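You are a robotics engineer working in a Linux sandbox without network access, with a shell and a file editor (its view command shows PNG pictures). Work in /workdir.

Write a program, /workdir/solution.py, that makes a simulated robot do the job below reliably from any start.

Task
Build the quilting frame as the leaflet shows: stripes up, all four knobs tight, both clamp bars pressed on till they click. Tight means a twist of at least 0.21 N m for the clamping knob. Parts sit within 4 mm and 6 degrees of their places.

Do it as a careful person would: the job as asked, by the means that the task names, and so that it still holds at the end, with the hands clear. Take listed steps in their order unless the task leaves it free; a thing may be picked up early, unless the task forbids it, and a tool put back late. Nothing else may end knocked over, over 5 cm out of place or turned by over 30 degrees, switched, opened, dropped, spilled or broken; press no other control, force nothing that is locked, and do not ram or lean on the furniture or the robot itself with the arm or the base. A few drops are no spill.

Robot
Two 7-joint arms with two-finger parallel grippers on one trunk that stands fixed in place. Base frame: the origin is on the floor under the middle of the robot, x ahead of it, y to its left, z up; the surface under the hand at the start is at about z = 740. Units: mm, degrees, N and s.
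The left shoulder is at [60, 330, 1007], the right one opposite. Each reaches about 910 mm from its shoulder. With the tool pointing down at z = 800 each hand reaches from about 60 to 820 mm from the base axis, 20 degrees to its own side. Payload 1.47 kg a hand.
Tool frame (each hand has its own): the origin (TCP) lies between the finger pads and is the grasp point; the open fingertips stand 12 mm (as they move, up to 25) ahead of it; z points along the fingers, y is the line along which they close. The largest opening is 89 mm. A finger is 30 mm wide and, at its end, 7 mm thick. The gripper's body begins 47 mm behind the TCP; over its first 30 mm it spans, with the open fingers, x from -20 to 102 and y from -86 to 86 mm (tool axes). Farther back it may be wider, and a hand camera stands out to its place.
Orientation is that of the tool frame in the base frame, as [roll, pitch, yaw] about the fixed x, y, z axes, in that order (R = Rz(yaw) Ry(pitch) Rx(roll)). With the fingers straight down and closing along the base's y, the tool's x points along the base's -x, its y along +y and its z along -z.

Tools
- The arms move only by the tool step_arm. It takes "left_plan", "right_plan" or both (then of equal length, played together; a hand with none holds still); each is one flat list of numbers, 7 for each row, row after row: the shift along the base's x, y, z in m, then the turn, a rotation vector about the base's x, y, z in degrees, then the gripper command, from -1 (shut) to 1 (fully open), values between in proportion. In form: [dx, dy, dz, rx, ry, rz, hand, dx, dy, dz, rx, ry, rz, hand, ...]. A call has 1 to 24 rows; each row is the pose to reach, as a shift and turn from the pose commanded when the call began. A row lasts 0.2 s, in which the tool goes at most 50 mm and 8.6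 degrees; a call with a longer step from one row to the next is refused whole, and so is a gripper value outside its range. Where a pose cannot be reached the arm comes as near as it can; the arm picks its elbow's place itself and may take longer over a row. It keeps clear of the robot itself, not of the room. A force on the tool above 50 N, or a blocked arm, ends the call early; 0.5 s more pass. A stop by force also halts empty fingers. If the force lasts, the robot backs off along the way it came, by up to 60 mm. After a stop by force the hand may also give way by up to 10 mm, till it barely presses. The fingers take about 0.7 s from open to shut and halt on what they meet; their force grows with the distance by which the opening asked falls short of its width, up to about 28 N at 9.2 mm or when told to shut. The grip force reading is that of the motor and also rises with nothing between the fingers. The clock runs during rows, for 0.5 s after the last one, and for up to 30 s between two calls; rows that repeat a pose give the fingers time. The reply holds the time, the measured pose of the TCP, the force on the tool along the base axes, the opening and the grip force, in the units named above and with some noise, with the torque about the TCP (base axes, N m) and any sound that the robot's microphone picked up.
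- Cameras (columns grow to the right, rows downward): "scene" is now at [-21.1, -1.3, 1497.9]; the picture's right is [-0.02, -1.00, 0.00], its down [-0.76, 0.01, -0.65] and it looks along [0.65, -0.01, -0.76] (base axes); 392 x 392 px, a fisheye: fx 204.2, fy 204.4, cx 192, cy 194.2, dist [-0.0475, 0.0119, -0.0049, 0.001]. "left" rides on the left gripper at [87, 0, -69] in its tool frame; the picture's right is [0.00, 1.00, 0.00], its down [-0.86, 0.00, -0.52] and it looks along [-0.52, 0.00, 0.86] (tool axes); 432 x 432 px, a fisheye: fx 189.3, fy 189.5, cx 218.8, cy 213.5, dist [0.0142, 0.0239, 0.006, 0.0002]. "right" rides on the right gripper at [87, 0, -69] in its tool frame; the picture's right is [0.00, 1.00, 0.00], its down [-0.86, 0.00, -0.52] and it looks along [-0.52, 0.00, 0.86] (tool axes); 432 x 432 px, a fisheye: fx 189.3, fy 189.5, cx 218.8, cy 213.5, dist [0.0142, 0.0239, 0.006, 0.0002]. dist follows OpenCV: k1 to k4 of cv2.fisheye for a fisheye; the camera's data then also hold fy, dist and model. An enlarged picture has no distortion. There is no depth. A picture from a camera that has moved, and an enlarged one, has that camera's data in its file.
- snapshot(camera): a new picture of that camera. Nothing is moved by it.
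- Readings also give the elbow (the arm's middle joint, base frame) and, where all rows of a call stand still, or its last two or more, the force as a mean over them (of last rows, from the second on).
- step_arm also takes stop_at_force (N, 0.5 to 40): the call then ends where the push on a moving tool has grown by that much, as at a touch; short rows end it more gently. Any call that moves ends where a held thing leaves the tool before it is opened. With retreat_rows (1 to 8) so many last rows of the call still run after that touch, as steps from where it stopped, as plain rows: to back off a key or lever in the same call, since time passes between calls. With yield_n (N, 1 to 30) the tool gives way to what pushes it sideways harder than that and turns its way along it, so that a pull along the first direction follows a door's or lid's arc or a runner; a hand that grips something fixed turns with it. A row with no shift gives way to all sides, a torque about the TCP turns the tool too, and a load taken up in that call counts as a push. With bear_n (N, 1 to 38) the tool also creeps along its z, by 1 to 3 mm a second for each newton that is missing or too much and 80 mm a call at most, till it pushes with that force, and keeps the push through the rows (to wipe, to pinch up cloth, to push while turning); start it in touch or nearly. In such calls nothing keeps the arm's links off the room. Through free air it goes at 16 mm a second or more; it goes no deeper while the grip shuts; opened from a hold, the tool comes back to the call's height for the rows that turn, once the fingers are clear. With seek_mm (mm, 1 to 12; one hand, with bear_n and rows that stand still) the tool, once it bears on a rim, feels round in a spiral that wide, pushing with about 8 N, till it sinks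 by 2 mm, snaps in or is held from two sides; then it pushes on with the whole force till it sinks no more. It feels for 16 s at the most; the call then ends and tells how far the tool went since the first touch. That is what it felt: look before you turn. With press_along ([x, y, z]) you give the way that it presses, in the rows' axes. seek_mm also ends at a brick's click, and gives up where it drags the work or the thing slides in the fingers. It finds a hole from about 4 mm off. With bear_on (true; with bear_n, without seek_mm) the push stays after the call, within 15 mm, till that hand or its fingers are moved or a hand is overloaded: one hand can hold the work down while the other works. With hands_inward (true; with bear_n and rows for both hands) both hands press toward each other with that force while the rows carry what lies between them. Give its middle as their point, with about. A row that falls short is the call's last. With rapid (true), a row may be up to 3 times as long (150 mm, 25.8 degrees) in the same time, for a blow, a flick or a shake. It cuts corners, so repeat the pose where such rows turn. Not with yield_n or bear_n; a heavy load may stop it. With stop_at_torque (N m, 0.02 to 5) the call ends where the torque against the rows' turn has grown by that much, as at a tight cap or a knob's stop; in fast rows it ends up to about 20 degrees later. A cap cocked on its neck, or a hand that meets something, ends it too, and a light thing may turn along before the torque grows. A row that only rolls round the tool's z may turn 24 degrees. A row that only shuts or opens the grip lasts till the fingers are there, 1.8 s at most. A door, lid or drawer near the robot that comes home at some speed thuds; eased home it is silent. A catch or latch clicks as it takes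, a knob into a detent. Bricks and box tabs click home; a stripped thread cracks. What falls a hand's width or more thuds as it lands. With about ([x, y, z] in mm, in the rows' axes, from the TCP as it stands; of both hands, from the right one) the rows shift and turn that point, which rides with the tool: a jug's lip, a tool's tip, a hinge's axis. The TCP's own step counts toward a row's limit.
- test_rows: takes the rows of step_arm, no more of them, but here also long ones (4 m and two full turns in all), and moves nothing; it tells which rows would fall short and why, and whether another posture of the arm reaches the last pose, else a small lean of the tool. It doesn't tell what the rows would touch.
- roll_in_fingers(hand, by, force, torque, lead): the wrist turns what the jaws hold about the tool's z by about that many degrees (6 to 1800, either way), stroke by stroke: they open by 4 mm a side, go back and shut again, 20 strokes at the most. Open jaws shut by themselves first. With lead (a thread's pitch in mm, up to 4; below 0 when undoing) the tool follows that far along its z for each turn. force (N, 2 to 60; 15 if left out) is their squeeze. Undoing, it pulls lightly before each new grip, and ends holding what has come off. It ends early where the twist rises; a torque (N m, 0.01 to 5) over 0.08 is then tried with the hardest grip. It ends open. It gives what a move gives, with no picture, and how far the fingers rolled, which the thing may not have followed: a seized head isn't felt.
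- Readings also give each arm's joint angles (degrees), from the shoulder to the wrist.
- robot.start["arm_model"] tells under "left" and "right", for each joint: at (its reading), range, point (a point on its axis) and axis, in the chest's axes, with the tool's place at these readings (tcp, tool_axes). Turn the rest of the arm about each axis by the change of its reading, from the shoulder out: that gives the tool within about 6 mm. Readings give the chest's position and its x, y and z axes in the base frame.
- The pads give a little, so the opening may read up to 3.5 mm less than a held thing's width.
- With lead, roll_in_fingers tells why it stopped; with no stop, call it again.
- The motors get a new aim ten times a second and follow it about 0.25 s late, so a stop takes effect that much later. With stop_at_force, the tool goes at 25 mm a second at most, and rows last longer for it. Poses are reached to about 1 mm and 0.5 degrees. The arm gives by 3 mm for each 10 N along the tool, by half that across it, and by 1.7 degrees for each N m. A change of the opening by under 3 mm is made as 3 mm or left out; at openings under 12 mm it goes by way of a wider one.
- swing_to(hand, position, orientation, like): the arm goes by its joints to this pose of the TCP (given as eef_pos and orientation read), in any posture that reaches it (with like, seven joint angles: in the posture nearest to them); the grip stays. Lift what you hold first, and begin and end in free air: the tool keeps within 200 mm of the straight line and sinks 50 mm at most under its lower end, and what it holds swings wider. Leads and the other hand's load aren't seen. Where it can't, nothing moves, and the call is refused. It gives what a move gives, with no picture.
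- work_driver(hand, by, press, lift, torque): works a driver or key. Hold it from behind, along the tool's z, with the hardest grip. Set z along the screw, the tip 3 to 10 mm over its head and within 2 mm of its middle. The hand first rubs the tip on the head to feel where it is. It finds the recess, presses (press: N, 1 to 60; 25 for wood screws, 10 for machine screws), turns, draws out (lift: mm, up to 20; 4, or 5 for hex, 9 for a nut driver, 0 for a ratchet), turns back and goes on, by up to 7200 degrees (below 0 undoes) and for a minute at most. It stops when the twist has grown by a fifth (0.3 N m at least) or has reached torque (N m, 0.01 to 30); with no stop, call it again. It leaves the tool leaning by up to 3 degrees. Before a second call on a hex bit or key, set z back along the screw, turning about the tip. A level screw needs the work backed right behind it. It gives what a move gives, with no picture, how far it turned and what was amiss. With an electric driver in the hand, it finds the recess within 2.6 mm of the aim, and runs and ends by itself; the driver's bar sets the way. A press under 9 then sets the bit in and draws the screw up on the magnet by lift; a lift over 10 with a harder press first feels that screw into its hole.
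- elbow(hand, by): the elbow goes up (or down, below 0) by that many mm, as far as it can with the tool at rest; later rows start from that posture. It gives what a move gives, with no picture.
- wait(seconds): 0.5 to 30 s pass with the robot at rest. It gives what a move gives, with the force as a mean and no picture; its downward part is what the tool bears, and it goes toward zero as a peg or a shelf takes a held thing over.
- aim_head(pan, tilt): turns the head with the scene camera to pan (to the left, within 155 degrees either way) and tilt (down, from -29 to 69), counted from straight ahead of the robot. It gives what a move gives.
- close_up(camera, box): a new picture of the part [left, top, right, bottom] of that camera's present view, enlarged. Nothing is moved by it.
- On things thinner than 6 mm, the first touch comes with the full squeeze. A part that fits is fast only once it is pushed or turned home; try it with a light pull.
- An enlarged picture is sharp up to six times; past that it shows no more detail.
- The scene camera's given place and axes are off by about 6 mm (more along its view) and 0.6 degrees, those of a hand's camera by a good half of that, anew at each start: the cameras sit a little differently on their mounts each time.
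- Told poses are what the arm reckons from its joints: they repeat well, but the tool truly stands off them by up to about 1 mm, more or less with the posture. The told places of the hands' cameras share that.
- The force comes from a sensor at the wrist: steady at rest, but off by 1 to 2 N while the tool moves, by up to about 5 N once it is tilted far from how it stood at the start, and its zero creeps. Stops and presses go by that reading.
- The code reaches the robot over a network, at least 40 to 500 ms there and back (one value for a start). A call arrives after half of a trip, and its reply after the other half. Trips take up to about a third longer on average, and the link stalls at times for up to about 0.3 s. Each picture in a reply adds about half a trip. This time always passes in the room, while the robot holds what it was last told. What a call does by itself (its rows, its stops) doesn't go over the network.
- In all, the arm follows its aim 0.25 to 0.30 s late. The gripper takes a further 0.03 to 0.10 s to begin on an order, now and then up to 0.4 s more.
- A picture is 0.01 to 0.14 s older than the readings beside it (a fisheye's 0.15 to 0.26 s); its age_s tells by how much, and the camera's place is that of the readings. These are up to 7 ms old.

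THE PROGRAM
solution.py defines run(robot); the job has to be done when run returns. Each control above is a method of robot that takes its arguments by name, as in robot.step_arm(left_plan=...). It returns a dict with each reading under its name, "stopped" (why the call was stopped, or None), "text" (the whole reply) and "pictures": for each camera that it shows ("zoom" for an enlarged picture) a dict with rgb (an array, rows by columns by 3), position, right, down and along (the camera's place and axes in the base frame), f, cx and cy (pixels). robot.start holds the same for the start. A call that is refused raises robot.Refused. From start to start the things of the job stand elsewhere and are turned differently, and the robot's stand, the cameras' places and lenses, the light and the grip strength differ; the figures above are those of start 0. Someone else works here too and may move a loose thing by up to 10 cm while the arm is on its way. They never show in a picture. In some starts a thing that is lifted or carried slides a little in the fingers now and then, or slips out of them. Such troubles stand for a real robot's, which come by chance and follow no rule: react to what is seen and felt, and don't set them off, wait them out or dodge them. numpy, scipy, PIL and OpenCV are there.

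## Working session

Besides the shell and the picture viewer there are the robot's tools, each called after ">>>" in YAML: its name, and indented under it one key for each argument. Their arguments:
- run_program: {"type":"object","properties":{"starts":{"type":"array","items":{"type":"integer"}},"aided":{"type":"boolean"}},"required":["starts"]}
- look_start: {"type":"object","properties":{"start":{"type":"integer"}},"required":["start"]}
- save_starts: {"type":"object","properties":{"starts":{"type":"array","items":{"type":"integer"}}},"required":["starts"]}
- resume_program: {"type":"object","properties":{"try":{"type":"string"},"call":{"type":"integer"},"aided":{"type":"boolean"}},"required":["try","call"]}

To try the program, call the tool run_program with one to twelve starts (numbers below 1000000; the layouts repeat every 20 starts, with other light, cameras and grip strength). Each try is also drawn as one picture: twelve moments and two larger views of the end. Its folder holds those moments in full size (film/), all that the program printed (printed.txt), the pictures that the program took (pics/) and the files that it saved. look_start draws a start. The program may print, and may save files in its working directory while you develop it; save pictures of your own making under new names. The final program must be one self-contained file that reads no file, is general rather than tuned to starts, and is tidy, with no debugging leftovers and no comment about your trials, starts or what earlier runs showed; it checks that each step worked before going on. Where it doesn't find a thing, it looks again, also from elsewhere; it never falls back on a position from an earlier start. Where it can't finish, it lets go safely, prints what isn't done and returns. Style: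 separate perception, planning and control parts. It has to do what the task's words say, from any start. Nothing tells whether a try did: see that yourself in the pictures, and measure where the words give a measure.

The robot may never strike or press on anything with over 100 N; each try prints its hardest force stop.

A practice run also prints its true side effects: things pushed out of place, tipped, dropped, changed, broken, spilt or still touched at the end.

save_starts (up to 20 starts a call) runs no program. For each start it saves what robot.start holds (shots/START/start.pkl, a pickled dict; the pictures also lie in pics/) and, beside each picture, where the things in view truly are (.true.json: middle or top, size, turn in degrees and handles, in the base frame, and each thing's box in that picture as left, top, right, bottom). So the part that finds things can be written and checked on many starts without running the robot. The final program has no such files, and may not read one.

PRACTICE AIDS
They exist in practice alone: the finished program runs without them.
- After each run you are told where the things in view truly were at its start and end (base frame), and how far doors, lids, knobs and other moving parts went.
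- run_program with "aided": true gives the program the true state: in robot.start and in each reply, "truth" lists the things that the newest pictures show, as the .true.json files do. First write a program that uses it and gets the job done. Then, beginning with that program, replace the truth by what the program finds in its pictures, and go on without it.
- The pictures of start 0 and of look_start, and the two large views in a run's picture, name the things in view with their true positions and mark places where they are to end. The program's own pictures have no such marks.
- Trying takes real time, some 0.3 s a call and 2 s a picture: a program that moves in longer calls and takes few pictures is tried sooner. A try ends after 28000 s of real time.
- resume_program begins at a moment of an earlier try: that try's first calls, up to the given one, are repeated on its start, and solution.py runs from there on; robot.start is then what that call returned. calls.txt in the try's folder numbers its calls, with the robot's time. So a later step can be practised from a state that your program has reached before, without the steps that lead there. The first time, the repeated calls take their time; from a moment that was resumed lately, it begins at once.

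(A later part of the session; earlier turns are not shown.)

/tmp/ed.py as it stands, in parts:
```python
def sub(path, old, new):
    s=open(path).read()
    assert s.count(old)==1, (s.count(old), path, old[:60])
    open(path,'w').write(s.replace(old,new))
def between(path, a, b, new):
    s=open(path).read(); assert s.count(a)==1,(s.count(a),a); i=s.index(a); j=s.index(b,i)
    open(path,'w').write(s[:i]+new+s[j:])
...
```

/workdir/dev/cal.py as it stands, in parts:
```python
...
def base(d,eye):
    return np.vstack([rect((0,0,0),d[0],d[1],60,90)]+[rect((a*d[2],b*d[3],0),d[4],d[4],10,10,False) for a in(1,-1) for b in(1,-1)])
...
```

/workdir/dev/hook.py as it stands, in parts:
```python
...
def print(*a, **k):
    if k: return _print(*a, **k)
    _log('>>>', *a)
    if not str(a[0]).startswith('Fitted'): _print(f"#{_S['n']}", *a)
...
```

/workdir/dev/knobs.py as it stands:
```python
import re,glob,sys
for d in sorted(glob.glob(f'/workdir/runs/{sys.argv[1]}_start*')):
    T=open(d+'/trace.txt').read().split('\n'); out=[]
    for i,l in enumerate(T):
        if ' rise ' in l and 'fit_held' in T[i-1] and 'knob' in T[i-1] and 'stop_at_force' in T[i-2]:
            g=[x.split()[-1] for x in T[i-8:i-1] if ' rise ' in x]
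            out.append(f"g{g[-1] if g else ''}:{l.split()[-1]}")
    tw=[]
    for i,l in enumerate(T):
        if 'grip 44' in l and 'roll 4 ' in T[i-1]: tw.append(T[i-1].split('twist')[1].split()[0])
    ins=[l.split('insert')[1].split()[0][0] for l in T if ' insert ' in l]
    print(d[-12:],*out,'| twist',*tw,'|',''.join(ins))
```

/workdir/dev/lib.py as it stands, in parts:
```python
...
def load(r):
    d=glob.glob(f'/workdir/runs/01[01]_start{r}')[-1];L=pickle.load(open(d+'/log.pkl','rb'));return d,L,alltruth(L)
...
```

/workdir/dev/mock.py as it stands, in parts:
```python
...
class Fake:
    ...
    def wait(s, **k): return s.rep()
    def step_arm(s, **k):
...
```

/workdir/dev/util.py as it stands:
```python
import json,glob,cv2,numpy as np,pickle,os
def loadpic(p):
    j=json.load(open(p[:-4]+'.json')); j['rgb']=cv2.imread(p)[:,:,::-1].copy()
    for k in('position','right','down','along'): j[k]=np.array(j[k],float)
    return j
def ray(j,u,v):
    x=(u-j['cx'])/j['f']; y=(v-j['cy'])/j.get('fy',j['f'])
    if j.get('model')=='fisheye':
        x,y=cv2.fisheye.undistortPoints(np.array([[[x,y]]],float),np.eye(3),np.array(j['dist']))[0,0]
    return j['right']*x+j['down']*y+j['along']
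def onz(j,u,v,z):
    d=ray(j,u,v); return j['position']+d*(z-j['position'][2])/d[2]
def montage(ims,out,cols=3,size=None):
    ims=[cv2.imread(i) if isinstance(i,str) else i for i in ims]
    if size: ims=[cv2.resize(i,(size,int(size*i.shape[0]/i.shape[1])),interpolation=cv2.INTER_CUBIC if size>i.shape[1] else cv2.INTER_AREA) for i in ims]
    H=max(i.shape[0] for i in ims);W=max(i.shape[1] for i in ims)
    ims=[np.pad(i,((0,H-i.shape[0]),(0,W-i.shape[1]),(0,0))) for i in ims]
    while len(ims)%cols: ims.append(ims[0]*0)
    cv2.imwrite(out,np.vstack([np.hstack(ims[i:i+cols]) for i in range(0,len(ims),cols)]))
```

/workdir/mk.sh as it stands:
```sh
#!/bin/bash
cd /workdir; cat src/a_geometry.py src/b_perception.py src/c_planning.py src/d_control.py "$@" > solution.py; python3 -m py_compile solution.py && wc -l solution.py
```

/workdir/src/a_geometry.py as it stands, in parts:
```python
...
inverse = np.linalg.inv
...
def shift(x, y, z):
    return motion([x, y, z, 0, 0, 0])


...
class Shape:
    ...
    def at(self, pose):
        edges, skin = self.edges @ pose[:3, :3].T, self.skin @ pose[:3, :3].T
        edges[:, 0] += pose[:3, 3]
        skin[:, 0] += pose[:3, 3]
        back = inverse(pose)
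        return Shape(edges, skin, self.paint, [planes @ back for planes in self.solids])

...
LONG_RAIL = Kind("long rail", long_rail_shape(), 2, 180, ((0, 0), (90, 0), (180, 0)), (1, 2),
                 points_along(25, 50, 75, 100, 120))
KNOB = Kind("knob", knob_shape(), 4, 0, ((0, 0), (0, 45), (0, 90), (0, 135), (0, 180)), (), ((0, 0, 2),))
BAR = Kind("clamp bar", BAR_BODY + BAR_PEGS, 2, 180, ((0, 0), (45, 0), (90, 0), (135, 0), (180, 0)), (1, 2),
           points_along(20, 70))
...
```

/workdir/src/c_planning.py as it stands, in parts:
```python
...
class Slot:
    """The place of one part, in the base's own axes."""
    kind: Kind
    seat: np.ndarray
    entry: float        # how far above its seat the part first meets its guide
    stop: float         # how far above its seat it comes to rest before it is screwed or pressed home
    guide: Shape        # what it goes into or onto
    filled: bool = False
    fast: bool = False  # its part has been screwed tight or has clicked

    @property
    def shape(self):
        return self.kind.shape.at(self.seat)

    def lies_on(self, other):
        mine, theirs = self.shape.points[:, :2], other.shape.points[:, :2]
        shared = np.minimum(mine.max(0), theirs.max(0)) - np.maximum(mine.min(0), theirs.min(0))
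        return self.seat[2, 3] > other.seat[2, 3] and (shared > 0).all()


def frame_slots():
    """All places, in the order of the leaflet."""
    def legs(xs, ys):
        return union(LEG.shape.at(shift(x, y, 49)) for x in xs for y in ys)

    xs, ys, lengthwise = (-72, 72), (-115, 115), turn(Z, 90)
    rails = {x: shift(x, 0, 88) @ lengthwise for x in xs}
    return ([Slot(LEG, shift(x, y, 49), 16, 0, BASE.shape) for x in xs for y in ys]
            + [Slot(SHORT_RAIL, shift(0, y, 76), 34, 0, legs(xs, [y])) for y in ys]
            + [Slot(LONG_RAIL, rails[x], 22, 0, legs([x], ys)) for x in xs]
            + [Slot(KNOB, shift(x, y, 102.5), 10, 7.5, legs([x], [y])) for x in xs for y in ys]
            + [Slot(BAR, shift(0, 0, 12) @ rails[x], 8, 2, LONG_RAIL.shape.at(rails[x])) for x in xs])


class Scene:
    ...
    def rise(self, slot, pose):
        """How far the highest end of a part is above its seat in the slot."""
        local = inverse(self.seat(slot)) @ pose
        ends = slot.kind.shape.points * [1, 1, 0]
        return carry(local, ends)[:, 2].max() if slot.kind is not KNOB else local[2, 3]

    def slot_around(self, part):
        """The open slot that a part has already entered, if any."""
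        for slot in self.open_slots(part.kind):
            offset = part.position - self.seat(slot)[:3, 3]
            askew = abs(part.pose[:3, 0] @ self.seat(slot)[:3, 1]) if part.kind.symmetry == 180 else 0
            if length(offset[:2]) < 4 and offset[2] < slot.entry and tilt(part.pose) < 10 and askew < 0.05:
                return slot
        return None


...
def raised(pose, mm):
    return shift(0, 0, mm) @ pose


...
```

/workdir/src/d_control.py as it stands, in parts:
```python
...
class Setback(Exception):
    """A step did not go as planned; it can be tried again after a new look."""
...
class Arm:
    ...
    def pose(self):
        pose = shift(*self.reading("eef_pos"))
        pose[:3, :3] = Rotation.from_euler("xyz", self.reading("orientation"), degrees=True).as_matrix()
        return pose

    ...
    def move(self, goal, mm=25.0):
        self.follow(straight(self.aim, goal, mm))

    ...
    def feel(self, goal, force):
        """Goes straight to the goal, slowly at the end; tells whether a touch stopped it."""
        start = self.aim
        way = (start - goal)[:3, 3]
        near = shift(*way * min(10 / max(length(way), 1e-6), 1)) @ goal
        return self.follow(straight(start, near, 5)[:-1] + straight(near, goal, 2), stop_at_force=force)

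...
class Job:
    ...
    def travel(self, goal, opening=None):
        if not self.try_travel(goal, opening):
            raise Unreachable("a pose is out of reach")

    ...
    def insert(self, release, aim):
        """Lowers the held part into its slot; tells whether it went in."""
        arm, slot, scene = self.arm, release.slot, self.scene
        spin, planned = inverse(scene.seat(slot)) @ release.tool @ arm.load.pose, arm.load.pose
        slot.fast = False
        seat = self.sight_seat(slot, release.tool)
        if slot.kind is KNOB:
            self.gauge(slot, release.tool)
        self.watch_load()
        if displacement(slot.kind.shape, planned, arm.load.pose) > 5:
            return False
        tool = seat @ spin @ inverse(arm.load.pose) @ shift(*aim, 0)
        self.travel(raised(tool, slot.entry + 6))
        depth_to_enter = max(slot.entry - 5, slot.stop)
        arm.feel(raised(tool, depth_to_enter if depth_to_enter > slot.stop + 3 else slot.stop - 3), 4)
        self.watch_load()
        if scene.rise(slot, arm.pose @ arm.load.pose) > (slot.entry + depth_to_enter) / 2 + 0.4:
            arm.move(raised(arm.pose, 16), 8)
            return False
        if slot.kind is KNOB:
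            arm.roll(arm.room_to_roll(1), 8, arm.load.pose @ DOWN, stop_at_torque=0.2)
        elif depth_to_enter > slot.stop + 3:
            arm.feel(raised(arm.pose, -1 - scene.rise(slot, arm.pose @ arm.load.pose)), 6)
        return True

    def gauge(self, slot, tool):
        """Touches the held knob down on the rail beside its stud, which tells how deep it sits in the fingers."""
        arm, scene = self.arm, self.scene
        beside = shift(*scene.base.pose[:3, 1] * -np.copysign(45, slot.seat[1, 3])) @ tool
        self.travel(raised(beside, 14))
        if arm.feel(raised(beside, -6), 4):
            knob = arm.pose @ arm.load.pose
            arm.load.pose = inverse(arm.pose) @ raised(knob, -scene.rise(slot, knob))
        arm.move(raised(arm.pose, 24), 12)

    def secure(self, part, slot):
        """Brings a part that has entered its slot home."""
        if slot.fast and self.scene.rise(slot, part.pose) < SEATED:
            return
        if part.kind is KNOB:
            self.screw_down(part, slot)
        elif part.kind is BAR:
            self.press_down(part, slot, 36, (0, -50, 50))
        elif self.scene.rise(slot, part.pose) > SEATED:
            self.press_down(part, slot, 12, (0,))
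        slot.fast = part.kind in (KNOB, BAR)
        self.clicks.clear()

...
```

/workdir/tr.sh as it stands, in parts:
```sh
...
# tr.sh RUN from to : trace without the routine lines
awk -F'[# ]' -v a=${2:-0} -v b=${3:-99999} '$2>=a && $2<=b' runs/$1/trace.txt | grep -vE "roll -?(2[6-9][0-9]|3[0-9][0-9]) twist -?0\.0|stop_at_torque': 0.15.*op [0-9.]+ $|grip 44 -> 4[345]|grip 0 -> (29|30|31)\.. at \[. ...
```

```bash
cd /workdir && f(){ awk -F'[# ]' -v a=$2 -v b=$3 '$2>=a && $2<=b' runs/$1/trace.txt | grep -vE "support|sight_seat|choose_release|fit_frame|sits" | sed -E "s/\{'stop_at_force': ([0-9.]+)\}/feel\1/; s/; the commanded.*//; s/stopped in row/STOP/; s/ +/ /g; s/ F \[.*\] op/ op/" | cut -c1-150; }; grep -n "insert False\|=====" runs/023_start115/trace.txt | cut -c1-100 | tail -22; f 023_start102 595 690
```

```text
14:#44 t84 next_task ===== right leg [ 628.3 -257.6  800.1] -> [-72. 115.] 
39:#71 t155 next_task ===== right leg [ 553.2 -258.2  797.4] -> [ 72. 115.] 
64:#98 t196 next_task ===== left leg [547.5 117.9 800. ] -> [  72. -115.] 
91:#128 t244 next_task ===== left leg [622.8 117.5 798.4] -> [ -72. -115.] 
128:#163 t300 next_task ===== right short rail [ 563.2 -319.5  754.1] -> [  0. 115.] 
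155:#200 t357 next_task ===== left short rail [555.3 177.1 753.8] -> [   0. -115.] 
188:#241 t420 next_task ===== left long rail [591.4 228.4 754.6] -> [72.  0.] 
215:#280 t480 next_task ===== right long rail [ 524.1 -380.7  754. ] -> [-72.   0.] 
248:#322 t544 next_task ===== right knob [ 436.4 -161.2  751.7] -> [ 72. 115.] 
311:#392 t696 next_task ===== left knob [410.6  94.6 754.6] -> [  72. -115.] 
384:#473 t868 next_task ===== right knob [ 413.7 -308.1  756.1] -> [-72. 115.] 
401:#501 t922 insert False (0, 0) 
412:#515 t944 insert False (0, 0) 
423:#529 t965 insert False (1.3, 0) 
484:#588 t1091 next_task ===== left knob [388.2 149.3 752.8] -> [ -72. -115.] 
564:#671 t1267 next_task ===== right clamp bar [ 567.8 -481.1  754.5] -> [-72.   0.] 
592:#714 t1339 next_task ===== left clamp bar [616.8 346.8 756.9] -> [72.  0.] 
606:#742 t1393 next_task ===== left clamp bar [563.7  44.  876.1] -> [72.  0.] 
626:#777 t1447 insert False (0, 0) 
635:#790 t1464 insert False (0, 0) 
644:#803 t1480 insert False (1.3, 0) 
653:#816 t1496 insert False (-1.3, 0) 
#598 t862 pin_down 0.92 knob at [408.6 47.1 758. ] tilt 2.1 
#598 t862 fit_resting knob at [408.3 47.3 756.6] tilt 0.0 
#602 t868 fit_resting knob at [408.4 47.4 756.6] tilt 0.0 
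#603 t871 feel4 [409.0, 47.5, 778.8] op 47.1 
#604 t873 grip 0 -> 30.0 at [408.9 47.5 778.8] lean 0 j7 -20.9 
#606 t874 fit_held 0.96 moved [-0.5 0. -0. ] [ 0. -0.7 0. ] knob at [409.1 47.4 786.7] tilt 0.7 
#607 t874 test: left hand would fall short: row 20, 21, 22, 23, 24 (row 20: joint 7 at its end (1 is at the shoulder); short by 0.0 mm and 24.0 degree
#610 t881 swing [ 18.1 -23.4 -0.3 121.3 0. 82.2 -0.1] at [ 400. 220.6 1079.7] 
#610 t881 withdraw way 
#612 t881 test: left hand would fall short: row 17, 18 (row 17: the arm is stretched; short by 5.0 mm and 1.0 degrees; another posture of the arm reac
#613 t881 test: left hand would fall short: row 17, 18 (row 17: the arm is stretched; short by 6.0 mm and 1.0 degrees; no clear posture reaches the la
#614 t881 test: left hand would fall short: row 17, 18 (row 17: the arm is stretched; short by 5.0 mm and 1.0 degrees; another posture of the arm reac
#615 t881 test: left hand would fall short: row 17, 18 (row 17: the arm is stretched; short by 5.0 mm and 1.0 degrees; another posture of the arm reac
#615 t881 >>> Setback: the place of the knob can't be looked at.
#620 t887 fit_held 0.95 moved [-0. -0. -0.] [ 0. -0.4 0. ] knob at [400.2 175.9 774. ] tilt 0.5 
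#621 t890 feel2.5 [401.0, 175.8, 779.5] op 30.0 STOP 10 (left hand): FORCE
#622 t891 grip 48 -> 47.9 at [401. 175.8 779.5] lean 1 j7 -1.6 
#628 t900 rise -1.5 
#628 t900 rise 1.2 
#628 t900 rise -1.7 
#628 t900 inspect done 
#628 t900 next_task ===== left knob [400.8 175.9 757.4] -> [ -72. -115.] 
#635 t909 pin_down 0.94 knob at [399.8 175.6 756.8] tilt 3.6 
#635 t909 fit_resting knob at [400. 175.5 756.5] tilt 0.0 
#639 t914 fit_resting knob at [400.2 175.6 756.5] tilt 0.0 
#640 t917 feel4 [400.3, 175.4, 778.9] op 47.9 
#641 t918 grip 0 -> 30.0 at [400.3 175.4 778.9] lean 0 j7 -5.0 
#643 t919 fit_held 0.99 moved [ 0.1 0. -0. ] [ 0.1 -0.4 -0. ] knob at [400.4 175.5 786.9] tilt 0.4 
#650 t931 feel4 [642.4, -55.6, 879.3] op 30.0 
#652 t932 fit_held 0.86 moved [-2.2 0.1 -0.1] [-0. 0.3 0. ] knob at [642.8 -57.8 880.5] tilt 0.1 
#655 t938 feel4 [641.7, -9.6, 890.1] op 30.0 
#656 t938 fit_held 0.92 moved [-0.6 0.2 -0.1] [-0.1 -1.6 -0. ] knob at [642.7 -12.1 868. ] tilt 1.6 
#656 t938 rise 6.4 
#657 t944 {'stop_at_torque': 0.2} [642.2, -14.0, 888.9] op 30.0 
#658 t947 {'stop_at_torque': 0.2} [640.4, -11.0, 888.2] op 30.0 
#658 t947 roll 293 twist 0.01 j7 -144.7 
#658 t947 insert True (0, 0) 
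#659 t948 grip 48 -> 47.9 at [640.5 -10.8 887.2] lean 2 j7 -144.7 
#661 t952 roll -304 twist -0.00 j7 143.3 
#662 t954 grip 0 -> 7.6 at [642.6 -11.9 883.7] lean 0 j7 143.5 
#663 t955 grip 44 -> 44.1 at [642.6 -11.9 883.7] lean 0 j7 143.5 
#663 t955 >>> Setback: the fingers did not close on the knob.
#665 t956 test: left hand would fall short: row 16, 17, 18, 19, 20, 21, 22, 23, 24 (row 16: joint 7 at its end (1 is at the shoulder); short by 2.0 mm
#668 t962 swing [ 18.8 -23.2 -0.5 121. -0.4 82.4 0.3] at [ 400.1 219.7 1080.2] 
#668 t962 withdraw way 
#673 t970 rise -2.6 
#673 t970 rise -0.8 
#673 t970 rise -1.4 
#673 t970 inspect done 
#673 t970 next_task ===== right knob [642.8 -11.6 866. ] -> [ -72. -115.] 
#677 t980 swing [-13.2 -35. -0.2 129.6 -0.3 85.5 0.4] at [ 349.9 400.1 1080. ] 
#677 t980 withdraw park 
#683 t986 pin_down 0.84 knob at [599.8 -12.3 850.3] tilt 178.5 
#683 t986 fit_resting knob at [599.8 -12.3 850.3] tilt 178.6 
#687 t993 fit_resting knob at [599.5 -12.5 849.6] tilt 179.0 
#688 t996 feel4 [592.3, -25.2, 868.6] op 47.1 
#689 t997 grip 0 -> 30.8 at [592.2 -25.1 868.6] lean 55 j7 -118.0 
```

```bash
cd /workdir && cat dev/mont.py | head -30; for r in 019 020 021; do python3 dev/knobs.py $r 2>/dev/null | cut -c1-200; done; python3 - <<'E'
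import pickle
R=pickle.load(open('runs/023_start102/replies.pkl','rb'))
n=0
for i,(name,kw,rep) in enumerate(R):
    if isinstance(rep,dict):
        if 640<=i<=663: print(i,name,n,list(rep['pictures']), rep.get('left_eef_pos'), rep.get('left_orientation'), rep.get('left_ft_force'), rep.get('left_wrist_torque'), rep.get('left_joint angles'))
E
ls runs/023_start102/pics | sort -n | sed -n '1,12p'; sed -n '640,663p' runs/023_start102/calls.txt
```

```text
import sys,glob,cv2
from util import *
# mont.py run cols size idx...
run=glob.glob(f'/workdir/runs/{sys.argv[1]}*')[0]; cols=int(sys.argv[2]); size=int(sys.argv[3])
fs=sorted(glob.glob(run+'/pics/*.png'))
if len(sys.argv)>4:
    sel=[]
    for a in sys.argv[4:]:
        lo,hi=(a.split('-')+[a])[:2]
        sel+=[f for f in fs if int(lo)<=int(os.path.basename(f).split('_')[0])<=int(hi)]
    fs=sel
else: fs=[f for f in fs if not os.path.basename(f).startswith('000')]
ims=[]
for f in fs:
    i=cv2.resize(cv2.imread(f),(size,size),interpolation=cv2.INTER_CUBIC if size>432 else cv2.INTER_AREA); cv2.putText(i,os.path.basename(f)[:-4],(3,14),0,0.5,(0,255,255),1); ims.append(i)
montage(ims,'/workdir/m0.png',cols)
s/019_start1 g:7.4 g:7.5 g:7.2 | twist 0.44 0.42 0.45 | TTTTTTTTTTT
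/019_start10 g:7.5 g:7.5 g:7.6 g:7.7 | twist 0.45 0.37 0.47 0.42 | FTFTTTTTTTTTTTFFFFFFFFFFFFTT
/019_start11 g:7.5 g:7.6 g:8.5 g:7.4 g:7.5 | twist 0.40 0.41 0.41 0.51 | TTTTTTTTTTTTTTFFFFFFFFFFT
/019_start12 g:7.6 g:7.6 g:7.5 g:7.4 | twist 0.44 0.37 0.48 0.42 | TTTTTTTTTTTTFTT
/019_start13 g:7.7 g:7.8 g:7.7 | twist 0.45 0.41 0.46 | TFTFTTTTTFTTTT
/019_start15 g:7.4 g:7.3 g:7.6 g:7.5 | twist 0.46 0.49 0.44 0.34 | TTTTTTTTTTTTTFFFT
/019_start16 g:7.6 g:7.7 g:7.5 g:7.6 | twist 0.47 0.38 0.40 0.42 0.37 | TTTTTTTTTTTTTT
/019_start19 g:11.6 g:9.0 g:7.5 g:7.5 g:7.9 | twist 0.43 0.42 0.42 0.44 | TTFFFTTTTTTFTTTTTT
s/019_start2 g:7.6 g:7.8 g:7.4 g:7.6 | twist 0.45 0.41 0.37 0.46 | TTTTTTTTTTTTTT
s/019_start5 g:7.3 g:7.9 g:7.6 g:7.4 | twist 0.43 0.50 0.41 0.42 | TFTTTTTTTTTTTTFT
s/019_start6 g:7.5 g:7.5 g:7.7 g:7.7 | twist 0.48 0.49 0.43 0.40 | TFTTTTTTTTTTTTT
s/019_start8 g:7.8 g:7.7 g:7.7 g:7.4 | twist 0.42 0.44 0.45 0.52 | TTTTTTTTTTTTFFFFFTT
s/021_start1 g0.1:7.5 g0.2:7.3 g0.1:7.9 g0.3:7.6 | twist 0.47 0.43 0.46 0.42 | TTTTTTTTTTTTTT
/021_start13 g0.7:10.1 g0.2:10.1 g0.4:9.4 g-0.2:9.4 g0.1:10.2 g0.0:7.4 g0.1:7.6 g0.2:10.0 g0.1:7.3 g0.4:7.4 | twist 0.46 0.38 0.44 0.48 | TTTTTTTTFFFFFTTFTTTT
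/021_start31 g0.0:7.6 g0.2:7.3 g0.0:7.5 g0.2:7.5 | twist 0.37 0.40 0.47 0.41 | TTTTTTTTTTTTTFT
/021_start40 g0.3:7.5 g0.3:7.7 g0.1:7.7 g-0.1:7.7 | twist 0.46 0.38 0.44 0.46 | TTTTTTTTTTTTFFFTT
/021_start41 g-0.0:7.4 g0.1:7.5 g-0.5:7.8 g0.3:7.3 | twist 0.35 0.50 0.46 0.41 0.46 | TTTTTTTTTTTTTT
/021_start46 g0.3:7.6 g-0.0:7.8 g-1.3:7.6 g0.0:7.5 | twist 0.47 0.47 0.47 0.45 | TFTTFTTTTTTTTTTFT
/021_start53 g0.7:7.2 g-1.9:7.5 g-0.0:7.5 g0.2:7.4 | twist 0.40 0.40 0.50 0.42 | TTTTTTTTTTTTTT
/021_start59 g-1.0:7.4 g0.0:8.7 g0.2:7.3 g0.2:7.6 | twist 0.49 0.46 0.44 0.44 | FFTTFTFTTTTTTTTTTT
640 step_arm 0 [] [400.3, 175.4, 778.9] [-179.9, -0.1, -30.1] [-0.3, 0.4, -0.2] [-0.08, -0.06, 0.0] [20.9, 4.0, 3.4, 149.0, -0.8, 26.9, -5.0]
641 step_arm 0 [] [400.3, 175.4, 778.9] [-179.9, -0.1, -30.1] [-0.4, 0.4, -0.2] [-0.09, -0.06, 0.0] [20.9, 4.0, 3.4, 149.0, -0.8, 26.9, -5.0]
642 step_arm 0 [] [400.5, 175.5, 809.2] [-179.9, -0.1, -30.1] [-0.2, 0.4, -0.5] [-0.09, -0.05, -0.01] [20.9, -1.2, 3.6, 148.3, 0.0, 32.8, -5.6]
643 close_up 0 ['zoom'] None None None None None
644 test_rows 0 [] None None None None None
645 test_rows 0 [] None None None None None
646 step_arm 0 [] [593.2, -22.2, 915.4] [-179.9, -0.4, 102.7] [-0.3, 0.5, -0.3] [-0.08, -0.06, 0.0] [33.2, 36.6, 0.5, 74.1, -0.5, 69.7, 136.5]
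647 close_up 0 ['zoom'] None None None None None
648 test_rows 0 [] None None None None None
649 step_arm 0 [] [642.4, -55.7, 897.6] [-180.0, -0.4, 103.1] [-0.1, 0.5, -0.2] [-0.09, -0.04, -0.01] [33.6, 56.5, 0.1, 43.1, -0.3, 80.8, 136.8]
650 step_arm 0 [] [642.4, -55.6, 879.3] [179.9, -0.4, 103.1] [-0.1, 0.3, 2.4] [-0.07, -0.09, 0.0] [33.6, 56.0, 0.0, 46.9, -0.3, 77.4, 136.8]
651 step_arm 0 [] [642.1, -55.7, 902.8] [-180.0, -0.4, 103.1] [-0.3, 0.4, -0.5] [-0.07, -0.06, -0.01] [33.7, 56.6, -0.1, 41.9, -0.2, 81.8, 136.7]
652 close_up 0 ['zoom'] None None None None None
653 test_rows 0 [] None None None None None
654 step_arm 0 [] [640.9, -9.0, 900.0] [-179.9, -0.4, 102.7] [-0.2, 0.5, -0.4] [-0.09, -0.04, 0.01] [30.7, 46.1, -0.6, 60.7, 0.3, 73.5, 132.8]
655 step_arm 0 [] [641.7, -9.6, 890.1] [180.0, -0.3, 102.7] [-0.7, 0.7, 2.9] [-0.07, -0.03, 0.0] [30.7, 46.6, -0.7, 61.7, 0.3, 72.0, 132.8]
656 close_up 0 ['zoom'] None None None None None
657 step_arm 0 [] [642.2, -14.0, 888.9] [-179.8, -3.1, -87.3] [-2.2, 0.5, 3.2] [-0.05, -0.03, 0.01] [11.8, 48.8, 31.1, 64.5, -21.8, 70.4, -47.1]
658 step_arm 0 [] [640.4, -11.0, 888.2] [-178.4, -1.1, 169.9] [-0.8, 0.3, 2.0] [-0.06, -0.04, 0.01] [5.9, 55.5, 46.8, 59.6, -35.8, 78.5, -144.7]
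659 step_arm 0 [] [640.5, -10.8, 887.2] [-178.4, -1.2, 169.9] [-0.2, 0.4, -0.3] [-0.08, -0.05, -0.01] [5.8, 55.5, 46.8, 59.8, -35.8, 78.3, -144.7]
660 step_arm 0 [] [642.4, -11.5, 883.2] [-179.9, 0.0, 169.9] [-0.2, 0.2, -0.2] [-0.05, -0.06, 0.0] [6.6, 55.3, 45.9, 60.4, -37.2, 77.4, -143.8]
661 step_arm 0 [] [642.4, -12.0, 883.3] [180.0, 0.1, 113.8] [-0.5, 0.2, -0.3] [-0.04, -0.08, 0.0] [31.8, 47.0, -2.5, 62.1, 2.0, 70.8, 143.3]
662 step_arm 0 [] [642.6, -11.9, 883.7] [-180.0, 0.1, 114.0] [-0.6, 0.3, -0.2] [-0.06, -0.08, -0.02] [31.8, 47.0, -2.5, 62.0, 2.0, 70.9, 143.5]
663 step_arm 0 [] [642.6, -11.9, 883.7] [-180.0, 0.1, 114.0] [-0.4, 0.4, -0.2] [-0.07, -0.07, -0.01] [31.8, 47.0, -2.5, 62.0, 2.0, 70.9, 143.5]
000_left.json
000_left.png
000_right.json
000_right.png
000_scene.json
000_scene.png
001_left.json
001_left.png
002_right.json
002_right.png
009_left.json
009_left.png
640 916.7 s step_arm
641 917.8 s step_arm
642 919.4 s step_arm
643 919.5 s close_up
644 919.9 s test_rows
645 920.0 s test_rows
646 925.5 s step_arm
647 925.5 s close_up
648 926.0 s test_rows
649 928.0 s step_arm
650 930.6 s step_arm
651 932.3 s step_arm
652 932.4 s close_up
653 932.8 s test_rows
654 935.4 s step_arm
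655 937.8 s step_arm
656 937.9 s close_up
657 943.5 s step_arm
658 946.7 s step_arm
659 947.7 s step_arm
660 949.0 s step_arm
661 952.4 s step_arm
662 953.6 s step_arm
663 954.8 s step_arm
```

```bash
cd /workdir/dev && python3 - <<'E'
import pickle,glob,json,os,cv2,numpy as np
from util import *
run='/workdir/runs/023_start102'
R=pickle.load(open(run+'/replies.pkl','rb'))
fs=sorted([f for f in glob.glob(run+'/pics/*.png') if not os.path.basename(f).startswith('000')], key=lambda f:int(os.path.basename(f).split('_')[0]))
pos={}
for f in fs:
    j=json.load(open(f[:-4]+'.json')); pos[f]=(np.array(j['position']),j.get('f'),j.get('cx'))
ims=[]
for n in (606,620,643,647,652,656):
    p=R[n][2]['pictures']['zoom']
    f=min(fs,key=lambda f:np.linalg.norm(pos[f][0]-p['position'])+abs((pos[f][2] or 0)-p['cx']))
    i=cv2.resize(cv2.imread(f),(420,420)); cv2.putText(i,str(n),(3,14),0,0.5,(0,255,255),1); ims.append(i)
montage(ims,'/workdir/m0.png',3)
E
```

```text
(no output)
```

View /workdir/m0.png

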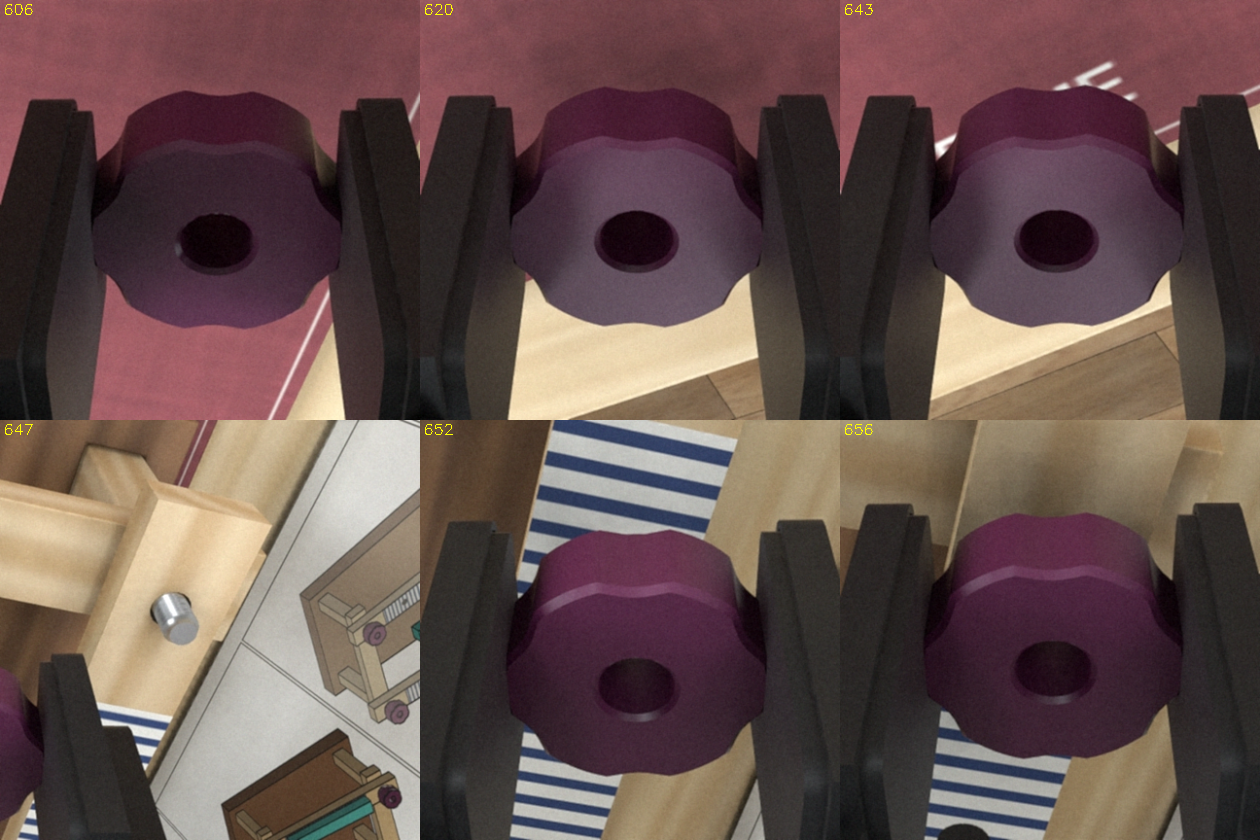

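```bash
cd /workdir && python3 - <<'E'
import pickle,glob,numpy as np
# all feels with a knob in hand (opening ~30), and all 2.5 N feels: threshold, stopped, travel, residual force
for run in sorted(glob.glob('runs/023_*')+glob.glob('runs/021_*')):
    R=pickle.load(open(run+'/replies.pkl','rb')); last={}; out=[]
    for i,(name,kw,rep) in enumerate(R):
        if not isinstance(rep,dict) or 'left_eef_pos' not in rep: continue
        if name=='step_arm' and 'stop_at_force' in kw:
            s='left' if 'left_plan' in kw else 'right'
            if 28<rep[s+'_opening']<32 and rep[s+'_gripper_force']>10 and rep[s+'_eef_pos'][2]>870:
                out.append(f"{'S' if rep['stopped'] else 'n'}{rep[s+'_eef_pos'][2]-800:.1f}/{rep[s+'_ft_force'][2]-last[s+'_ft_force'][2]:.1f}/g{rep[s+'_gripper_force']:.0f}/o{rep[s+'_opening']:.1f}")
        last=rep
    print(run[5:],' '.join(out))
E
cat > dev/seek_test.py <<'E'
def run(robot):
    def show(tag, r):
        print(tag, r["left_eef_pos"], r["left_ft_force"], r["left_wrist_torque"], r["left_opening"], r["left_gripper_force"], bool(r["stopped"]))
        return r
    def rows(zs): return [v for z in zs for v in (0, 0, z / 1000, 0, 0, 0, -1)]
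    top = show("start", robot.start)["left_eef_pos"][2]
    def back(r):
        d = top - r["left_eef_pos"][2]
        return show("  up", robot.step_arm(left_plan=rows([d / 2, d, d])))
    down = [-2.5, -7.5, -10, -11, -13, -15, -17, -19, -20, -20]
    for force in (2, 2.5, 3):
        back(show(f"feel {force}", robot.step_arm(left_plan=rows(down), stop_at_force=force)))
    show("near", robot.step_arm(left_plan=rows([-6, -12, -12])))
    for i in range(8):
        r = show("step", robot.step_arm(left_plan=rows([-1, -1, -1])))
    show("after", robot.wait(seconds=3))
    back(r)
E
cp dev/seek_test.py solution.py
```

```text
021_start1 S84.4/0.3/g28/o29.9 S91.8/0.0/g28/o29.9 S84.6/0.1/g28/o30.2 S91.8/1.0/g28/o30.2 S83.8/0.3/g28/o31.0 S91.3/0.3/g28/o31.0 S84.6/0.2/g28/o31.0 S92.1/0.8/g28/o31.0
021_start13 S83.8/0.8/g28/o30.0 S93.7/1.1/g28/o30.0 S83.8/0.7/g28/o30.0 S93.8/0.9/g28/o30.0 S84.1/0.8/g28/o30.0 S93.4/0.2/g28/o30.0 S83.8/1.1/g27/o30.0 S93.1/0.3/g28/o30.0 S83.8/0.3/g28/o30.0 S93.9/0.9/g28/o30.0 S83.8/0.1/g28/o30.0 S91.2/-0.1/g28/o30.0 S84.1/1.2/g28/o30.4 S91.6/0.5/g28/o30.4 S84.4/0.0/g28/o30.8 S94.4/0.7/g28/o30.8 S84.5/0.6/g27/o30.8 S91.7/0.7/g28/o30.8 S84.1/-0.1/g28/o30.4 S91.4/0.8/g28/o30.4
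021_start31 S84.7/0.4/g28/o30.4 S92.2/-0.1/g28/o30.4 S84.1/1.1/g28/o30.8 S91.4/0.8/g27/o30.8 S83.8/0.4/g28/o30.4 S91.2/0.1/g28/o30.0 S84.2/0.3/g28/o30.8 S91.6/0.5/g28/o30.8
021_start40 S84.9/0.2/g28/o30.9 S92.3/0.2/g28/o30.9 S84.1/0.3/g28/o30.3 S91.8/0.7/g28/o30.3 S84.3/0.7/g27/o30.3 S91.9/0.5/g28/o30.3 S83.5/0.2/g28/o30.3 S91.2/0.4/g28/o30.3
021_start41 S83.9/0.4/g27/o30.0 S91.2/0.9/g28/o30.0 S84.5/0.3/g28/o30.8 S92.0/0.4/g28/o30.8 S83.3/0.4/g28/o30.8 S90.9/0.7/g28/o30.8 S84.8/0.3/g28/o30.8 S92.0/-0.1/g28/o30.8
021_start46 S84.5/0.9/g28/o30.0 S92.1/0.6/g28/o30.0 S84.2/0.3/g28/o30.0 S92.0/0.5/g28/o30.0 S82.7/0.8/g28/o30.0 S90.3/0.3/g27/o30.0 S83.9/0.8/g28/o30.0 S91.3/0.7/g27/o30.0
021_start53 S84.5/0.6/g28/o30.0 S91.8/0.3/g28/o30.0 S82.4/0.6/g28/o30.0 S89.8/0.4/g28/o30.0 S83.6/0.8/g28/o30.8 S91.1/0.8/g28/o30.8 S84.1/0.5/g28/o30.0 S91.5/0.2/g28/o30.0
021_start59 S82.6/0.4/g28/o30.0 S89.9/0.7/g28/o30.0 S83.7/0.4/g28/o30.0 n88.3/0.0/g28/o30.0 S83.7/0.6/g28/o30.0 S90.9/0.6/g28/o30.0 S84.5/0.7/g28/o30.9 S92.0/0.8/g28/o30.9
023_start102 S84.2/0.4/g28/o30.8 S91.3/0.4/g28/o30.8 S84.3/0.7/g28/o30.8 S91.6/0.5/g28/o30.8 S84.5/0.5/g28/o30.4 S92.0/0.5/g28/o30.4 n79.3/2.6/g28/o30.0 n90.1/3.3/g28/o30.0 S84.1/0.7/g28/o30.8 S91.8/0.7/g28/o30.8
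023_start103 S84.2/0.7/g28/o30.7 S91.6/0.8/g28/o30.7 S85.0/0.7/g28/o30.4 S94.3/-0.1/g28/o30.4 S84.7/0.4/g28/o30.4 S92.2/0.4/g28/o29.9 S84.5/0.3/g28/o30.7 S91.9/0.7/g28/o30.7 S83.6/0.8/g28/o30.7 S91.3/0.7/g28/o30.7
023_start104 S84.1/0.7/g28/o30.8 S91.6/0.7/g28/o30.8 S84.8/0.4/g28/o30.8 S91.9/0.6/g28/o30.8 S83.4/0.8/g28/o30.8 S90.7/0.7/g28/o30.8 S82.7/0.3/g28/o30.8 S92.9/0.7/g28/o30.8 S82.5/0.8/g28/o30.8 S92.1/-0.1/g28/o30.8 S83.2/0.5/g28/o30.8 S90.1/0.6/g27/o30.8
023_start105 S85.0/0.7/g28/o30.0 S92.1/0.6/g28/o30.0 S81.6/0.4/g28/o30.0 S88.9/0.6/g28/o30.0 S84.6/1.0/g28/o30.0 S92.0/1.0/g28/o30.0 S84.4/0.5/g28/o30.4 S91.8/0.5/g28/o30.0
023_start107 S83.9/0.6/g28/o30.7 S91.0/1.2/g28/o30.7 S84.2/1.0/g28/o30.7 S91.5/0.6/g28/o30.7 S84.3/0.9/g28/o30.0 S91.6/1.4/g28/o30.0 S83.7/0.6/g27/o30.5 S91.5/0.6/g28/o30.5
023_start108 S84.0/0.2/g28/o30.5 S91.3/0.6/g28/o30.5 S84.9/0.6/g28/o30.8 S92.3/0.6/g28/o30.8 S84.5/0.5/g28/o30.5 S91.7/0.8/g28/o30.5 S84.4/0.6/g28/o30.5 S93.8/0.9/g28/o30.5 S84.1/0.7/g28/o30.5 S91.6/0.4/g28/o30.5
023_start109 S84.9/-0.1/g28/o30.0 S92.1/0.5/g27/o30.0 S84.6/0.3/g28/o30.0 S91.7/0.7/g28/o30.0 S84.8/1.1/g28/o30.8 S92.2/0.9/g28/o30.8 S84.5/0.7/g28/o30.0 S91.7/0.7/g28/o30.0
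023_start110 S84.2/0.7/g28/o30.7 S91.8/0.9/g28/o30.7 S83.7/0.7/g28/o30.7 S91.0/0.3/g28/o30.7 S83.6/0.7/g28/o30.4 S91.1/0.4/g28/o30.4 S84.3/0.3/g28/o30.7 S91.6/0.9/g28/o30.7
023_start112 S84.0/0.4/g28/o30.8 S91.3/1.2/g28/o30.8 S83.7/0.7/g28/o30.4 S90.8/0.6/g28/o30.4 S83.3/0.7/g28/o30.8 S91.0/0.8/g28/o30.8 S84.9/0.4/g27/o30.8 S92.2/0.4/g28/o30.8
023_start114 S84.4/0.3/g28/o30.7 S92.0/0.6/g28/o30.7 S83.6/0.1/g28/o30.7 S90.8/0.7/g27/o30.7 S83.9/0.6/g28/o30.7 S91.3/0.4/g28/o30.7 S83.5/0.1/g28/o30.7 S91.3/0.5/g28/o30.7
023_start115 S84.3/1.0/g28/o30.7 S91.8/0.2/g28/o30.7 S84.5/0.6/g28/o30.4 S91.9/0.6/g28/o30.4 S84.8/0.5/g28/o30.1 S82.6/0.7/g28/o30.1 S92.2/0.9/g28/o30.1 S82.4/0.1/g28/o30.1 S92.2/0.5/g28/o30.1 S82.4/0.7/g28/o30.1 S89.4/0.9/g28/o30.1 S84.3/0.5/g27/o30.7 S91.7/0.9/g28/o30.7
023_start116 S84.3/0.4/g28/o30.0 S91.5/0.5/g28/o30.0 S84.3/0.5/g28/o30.8 S91.8/0.3/g28/o30.8 S84.7/0.4/g28/o30.8 S91.7/0.6/g28/o30.8 S84.2/0.7/g28/o30.8 S91.5/1.1/g28/o30.8
```

>>> resume_program:
  try: "023_start102"
  call: 649

```text
start 102: the program ran to its end; ended at 955 s after 17 calls; force stops 0; side effects: frame knob2 is still touched; picture: runs/025_start102/film.png
truly, at the start (base frame, mm): frame base middle [570.0, -126.0, 759.0], turned -90.0 degrees; frame leg middle [631.0, 64.0, 802.0], turned -90.0 degrees; frame leg middle [628.0, -316.0, 802.0], turned -90.0 degrees; frame leg middle [556.0, 64.0, 802.0], turned -90.0 degrees; frame leg middle [553.0, -316.0, 802.0], turned -90.0 degrees; short rail middle [566.0, 124.0, 754.0], turned 0.0 degrees; striped long rail middle [527.0, 184.0, 754.0], turned 0.0 degrees; short rail middle [563.0, -376.0, 754.0], turned 0.0 degrees; striped long rail middle [522.0, -436.0, 754.0], turned 0.0 degrees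; clamping knob middle [429.0, -136.0, 756.0], turned 176.0 degrees; clamping knob middle [413.0, -28.0, 756.0], turned 11.0 degrees; clamping knob middle [409.0, 47.0, 756.0], turned -16.0 degrees; clamping knob middle [376.0, -299.0, 756.0], turned 42.0 degrees; clamp bar middle [593.0, 272.0, 760.0], turned 151.0 degrees; clamp bar middle [489.0, -506.0, 764.0], turned 11.0 degrees; bar rest middle [547.0, 249.0, 755.0], turned -90.0 degrees
truly, at the end (base frame, mm): frame base middle [569.0, -126.0, 759.0], turned -91.0 degrees; frame leg middle [642.0, -11.0, 808.0], turned -91.0 degrees; frame leg middle [640.0, -241.0, 808.0], turned -92.0 degrees; frame leg middle [498.0, -10.0, 808.0], turned -92.0 degrees; frame leg middle [496.0, -240.0, 808.0], turned -92.0 degrees; short rail middle [570.0, -11.0, 835.0], turned 0.0 degrees; striped long rail middle [497.0, -125.0, 847.0], turned -91.0 degrees; short rail middle [568.0, -240.0, 835.0], turned 0.0 degrees; striped long rail middle [641.0, -126.0, 847.0], turned 89.0 degrees; clamping knob middle [640.0, -241.0, 861.0], turned 168.0 degrees; clamping knob middle [498.0, -10.0, 861.0], turned -6.0 degrees; clamping knob middle [642.0, -53.0, 875.0], turned 164.0 degrees; clamping knob middle [496.0, -240.0, 861.0], turned 171.0 degrees; clamp bar middle [593.0, 272.0, 760.0], turned 151.0 degrees; clamp bar middle [489.0, -506.0, 764.0], turned 11.0 degrees; quilting frame leaflet middle [819.0, -72.0, 873.0], turned -90.0 degrees
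start [642.2, -55.6, 897.7] [-0.1, 0.5, -0.2] [-0.09, -0.04, -0.01] 30.0 28.0 False
feel 2 [642.1, -55.4, 879.8] [-0.2, 0.3, 0.1] [-0.07, -0.06, 0.0] 30.0 28.2 True
  up [641.8, -55.5, 898.3] [-0.3, 0.2, -0.4] [-0.05, -0.06, -0.01] 30.0 27.8 False
feel 2.5 [642.0, -55.4, 879.5] [-0.1, 0.3, 0.3] [-0.06, -0.05, 0.01] 30.0 27.3 True
  up [642.1, -55.5, 898.1] [-0.2, 0.3, -0.3] [-0.05, -0.05, -0.01] 30.0 28.0 False
feel 3 [642.3, -55.6, 879.6] [-0.4, 0.4, 2.4] [-0.04, -0.08, 0.0] 30.0 28.2 False
  up [641.8, -55.2, 895.5] [-0.2, 0.4, -0.5] [-0.06, -0.05, -0.01] 30.0 27.8 False
near [642.1, -55.2, 883.9] [-0.2, 0.3, -0.3] [-0.06, -0.05, 0.0] 30.0 28.5 False
step [642.0, -55.4, 883.1] [-0.3, 0.3, -0.3] [-0.06, -0.05, 0.0] 30.0 27.8 False
step [642.1, -55.3, 881.9] [-0.3, 0.2, -0.3] [-0.06, -0.06, 0.01] 30.0 27.7 False
step [642.2, -55.5, 880.6] [-0.2, 0.2, -0.4] [-0.05, -0.04, 0.0] 30.0 27.6 False
step [642.2, -55.3, 879.7] [-0.2, 0.4, -0.2] [-0.07, -0.05, 0.0] 30.0 27.7 False
step [642.3, -55.4, 879.6] [0.0, 0.3, 1.5] [-0.08, -0.07, -0.01] 30.0 27.4 False
step [642.3, -55.5, 879.6] [-0.8, 0.8, 3.4] [-0.06, -0.06, 0.0] 30.0 27.7 False
step [642.4, -55.5, 879.6] [-1.4, 1.1, 4.5] [-0.04, -0.06, 0.0] 30.0 27.8 False
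step [642.5, -55.6, 879.6] [-1.9, 1.4, 5.9] [0.0, -0.05, 0.01] 30.0 28.2 False
after [642.6, -55.6, 879.6] [-1.4, 1.1, 5.7] [-0.01, -0.04, 0.01] 30.0 27.6 False
  up [641.6, -55.2, 893.6] [-0.2, 0.3, -0.4] [-0.07, -0.05, -0.02] 30.0 27.7 False
```

```bash
cd /workdir && ./mk.sh && cut -c1-200 runs/025_start102/printed.txt
```

```text
2068 solution.py
start [642.2, -55.6, 897.7] [-0.1, 0.5, -0.2] [-0.09, -0.04, -0.01] 30.0 28.0 False
feel 2 [642.1, -55.4, 879.8] [-0.2, 0.3, 0.1] [-0.07, -0.06, 0.0] 30.0 28.2 True
  up [641.8, -55.5, 898.3] [-0.3, 0.2, -0.4] [-0.05, -0.06, -0.01] 30.0 27.8 False
feel 2.5 [642.0, -55.4, 879.5] [-0.1, 0.3, 0.3] [-0.06, -0.05, 0.01] 30.0 27.3 True
  up [642.1, -55.5, 898.1] [-0.2, 0.3, -0.3] [-0.05, -0.05, -0.01] 30.0 28.0 False
feel 3 [642.3, -55.6, 879.6] [-0.4, 0.4, 2.4] [-0.04, -0.08, 0.0] 30.0 28.2 False
  up [641.8, -55.2, 895.5] [-0.2, 0.4, -0.5] [-0.06, -0.05, -0.01] 30.0 27.8 False
near [642.1, -55.2, 883.9] [-0.2, 0.3, -0.3] [-0.06, -0.05, 0.0] 30.0 28.5 False
step [642.0, -55.4, 883.1] [-0.3, 0.3, -0.3] [-0.06, -0.05, 0.0] 30.0 27.8 False
step [642.1, -55.3, 881.9] [-0.3, 0.2, -0.3] [-0.06, -0.06, 0.01] 30.0 27.7 False
step [642.2, -55.5, 880.6] [-0.2, 0.2, -0.4] [-0.05, -0.04, 0.0] 30.0 27.6 False
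step [642.2, -55.3, 879.7] [-0.2, 0.4, -0.2] [-0.07, -0.05, 0.0] 30.0 27.7 False
step [642.3, -55.4, 879.6] [0.0, 0.3, 1.5] [-0.08, -0.07, -0.01] 30.0 27.4 False
step [642.3, -55.5, 879.6] [-0.8, 0.8, 3.4] [-0.06, -0.06, 0.0] 30.0 27.7 False
step [642.4, -55.5, 879.6] [-1.4, 1.1, 4.5] [-0.04, -0.06, 0.0] 30.0 27.8 False
step [642.5, -55.6, 879.6] [-1.9, 1.4, 5.9] [0.0, -0.05, 0.01] 30.0 28.2 False
after [642.6, -55.6, 879.6] [-1.4, 1.1, 5.7] [-0.01, -0.04, 0.01] 30.0 27.6 False
  up [641.6, -55.2, 893.6] [-0.2, 0.3, -0.4] [-0.07, -0.05, -0.02] 30.0 27.7 False
```

```bash
cd /workdir && cp -r src src_023 && cd dev && python3 - <<'E'
from ed import *
sub(C,"""    guide: Shape        # what it goes into or onto
""","""    guide: Shape        # what it goes into or onto
    perch: tuple = ()   # a shift from the seat that sets the part on the rail beside its guide
""")
sub(C,"""            + [Slot(KNOB, shift(x, y, 102.5), 10, 7.5, legs([x], [y])) for x in xs for y in ys]
            + [Slot(BAR, shift(0, 0, 12) @ rails[x], 8, 2, LONG_RAIL.shape.at(rails[x])) for x in xs])
""","""            + [Slot(KNOB, shift(x, y, 102.5), 10, 7.5, legs([x], [y]), (0, -0.4 * y, 0)) for x in xs for y in ys]
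            + [Slot(BAR, shift(0, 0, 12) @ rails[x], 8, 2, LONG_RAIL.shape.at(rails[x]), (0, 10, 8)) for x in xs])
""")
sub(C,"""offset[2] < slot.entry and tilt""","""offset[2] < slot.entry - 1.5 and tilt""")
sub(D,"""        if slot.kind is KNOB:
            self.gauge(slot, release.tool)
""","""        if slot.perch:
            self.gauge(slot, release.tool)
""")
sub(D,"""        if scene.rise(slot, arm.pose @ arm.load.pose) > (slot.entry + depth_to_enter) / 2 + 0.4:
""","""        lowest = slot.stop - 1 if slot.kind is KNOB else -np.inf
        if not lowest < scene.rise(slot, arm.pose @ arm.load.pose) < (slot.entry + depth_to_enter) / 2 + 0.4:
""")
between(D,"    def gauge(self, slot, tool):","    def secure(self, part, slot):",'''    def gauge(self, slot, tool):
        """Touches the held part down on the rail beside its guide, which tells how deep it sits in the fingers."""
        arm, scene = self.arm, self.scene
        beside = shift(*scene.base.pose[:3, :3] @ slot.perch) @ tool
        self.travel(raised(beside, 14))
        if not any(arm.feel(raised(beside, -beyond), 4) for beyond in (6, 14)):
            raise Setback(f"the {slot.kind.name} did not meet the rail")
        part = arm.pose @ arm.load.pose
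        arm.load.pose = inverse(arm.pose) @ raised(part, slot.perch[2] - scene.rise(slot, part))
        arm.move(raised(arm.pose, 24), 12)

''')
E
cd /workdir; grep -n "def gauge" -A16 src/d_control.py; cat dev/ed.py; cat dev/knobs.py; grep -n "gauge\|feel\|stop_at_force" dev/mock.py
```

```text
621:    def gauge(self, slot, tool):
622-        """Touches the held part down on the rail beside its guide, which tells how deep it sits in the fingers."""
623-        arm, scene = self.arm, self.scene
624-        beside = shift(*scene.base.pose[:3, :3] @ slot.perch) @ tool
625-        self.travel(raised(beside, 14))
626-        if not any(arm.feel(raised(beside, -beyond), 4) for beyond in (6, 14)):
627-            raise Setback(f"the {slot.kind.name} did not meet the rail")
628-        part = arm.pose @ arm.load.pose
629-        arm.load.pose = inverse(arm.pose) @ raised(part, slot.perch[2] - scene.rise(slot, part))
630-        arm.move(raised(arm.pose, 24), 12)
631-
632-    def secure(self, part, slot):
633-        """Brings a part that has entered its slot home."""
634-        if slot.fast and self.scene.rise(slot, part.pose) < SEATED:
635-            return
636-        if part.kind is KNOB:
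637-            self.screw_down(part, slot)
def sub(path, old, new):
    s=open(path).read()
    assert s.count(old)==1, (s.count(old), path, old[:60])
    open(path,'w').write(s.replace(old,new))
def between(path, a, b, new):
    s=open(path).read(); assert s.count(a)==1,(s.count(a),a); i=s.index(a); j=s.index(b,i)
    open(path,'w').write(s[:i]+new+s[j:])
A,B,C,D=('/workdir/src/'+n for n in ('a_geometry.py','b_perception.py','c_planning.py','d_control.py'))
H='/workdir/dev/hook.py'
import re,glob,sys
for d in sorted(glob.glob(f'/workdir/runs/{sys.argv[1]}_start*')):
    T=open(d+'/trace.txt').read().split('\n'); out=[]
    for i,l in enumerate(T):
        if ' rise ' in l and 'fit_held' in T[i-1] and 'knob' in T[i-1] and 'stop_at_force' in T[i-2]:
            g=[x.split()[-1] for x in T[i-8:i-1] if ' rise ' in x]
            out.append(f"g{g[-1] if g else ''}:{l.split()[-1]}")
    tw=[]
    for i,l in enumerate(T):
        if 'grip 44' in l and 'roll 4 ' in T[i-1]: tw.append(T[i-1].split('twist')[1].split()[0])
    ins=[l.split('insert')[1].split()[0][0] for l in T if ' insert ' in l]
    print(d[-12:],*out,'| twist',*tw,'|',''.join(ins))
34:        if 'stop_at_force' in k and traceback.extract_stack()[-4].name in ('press_down', 'drag'): r['stopped'] = 'force'
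```

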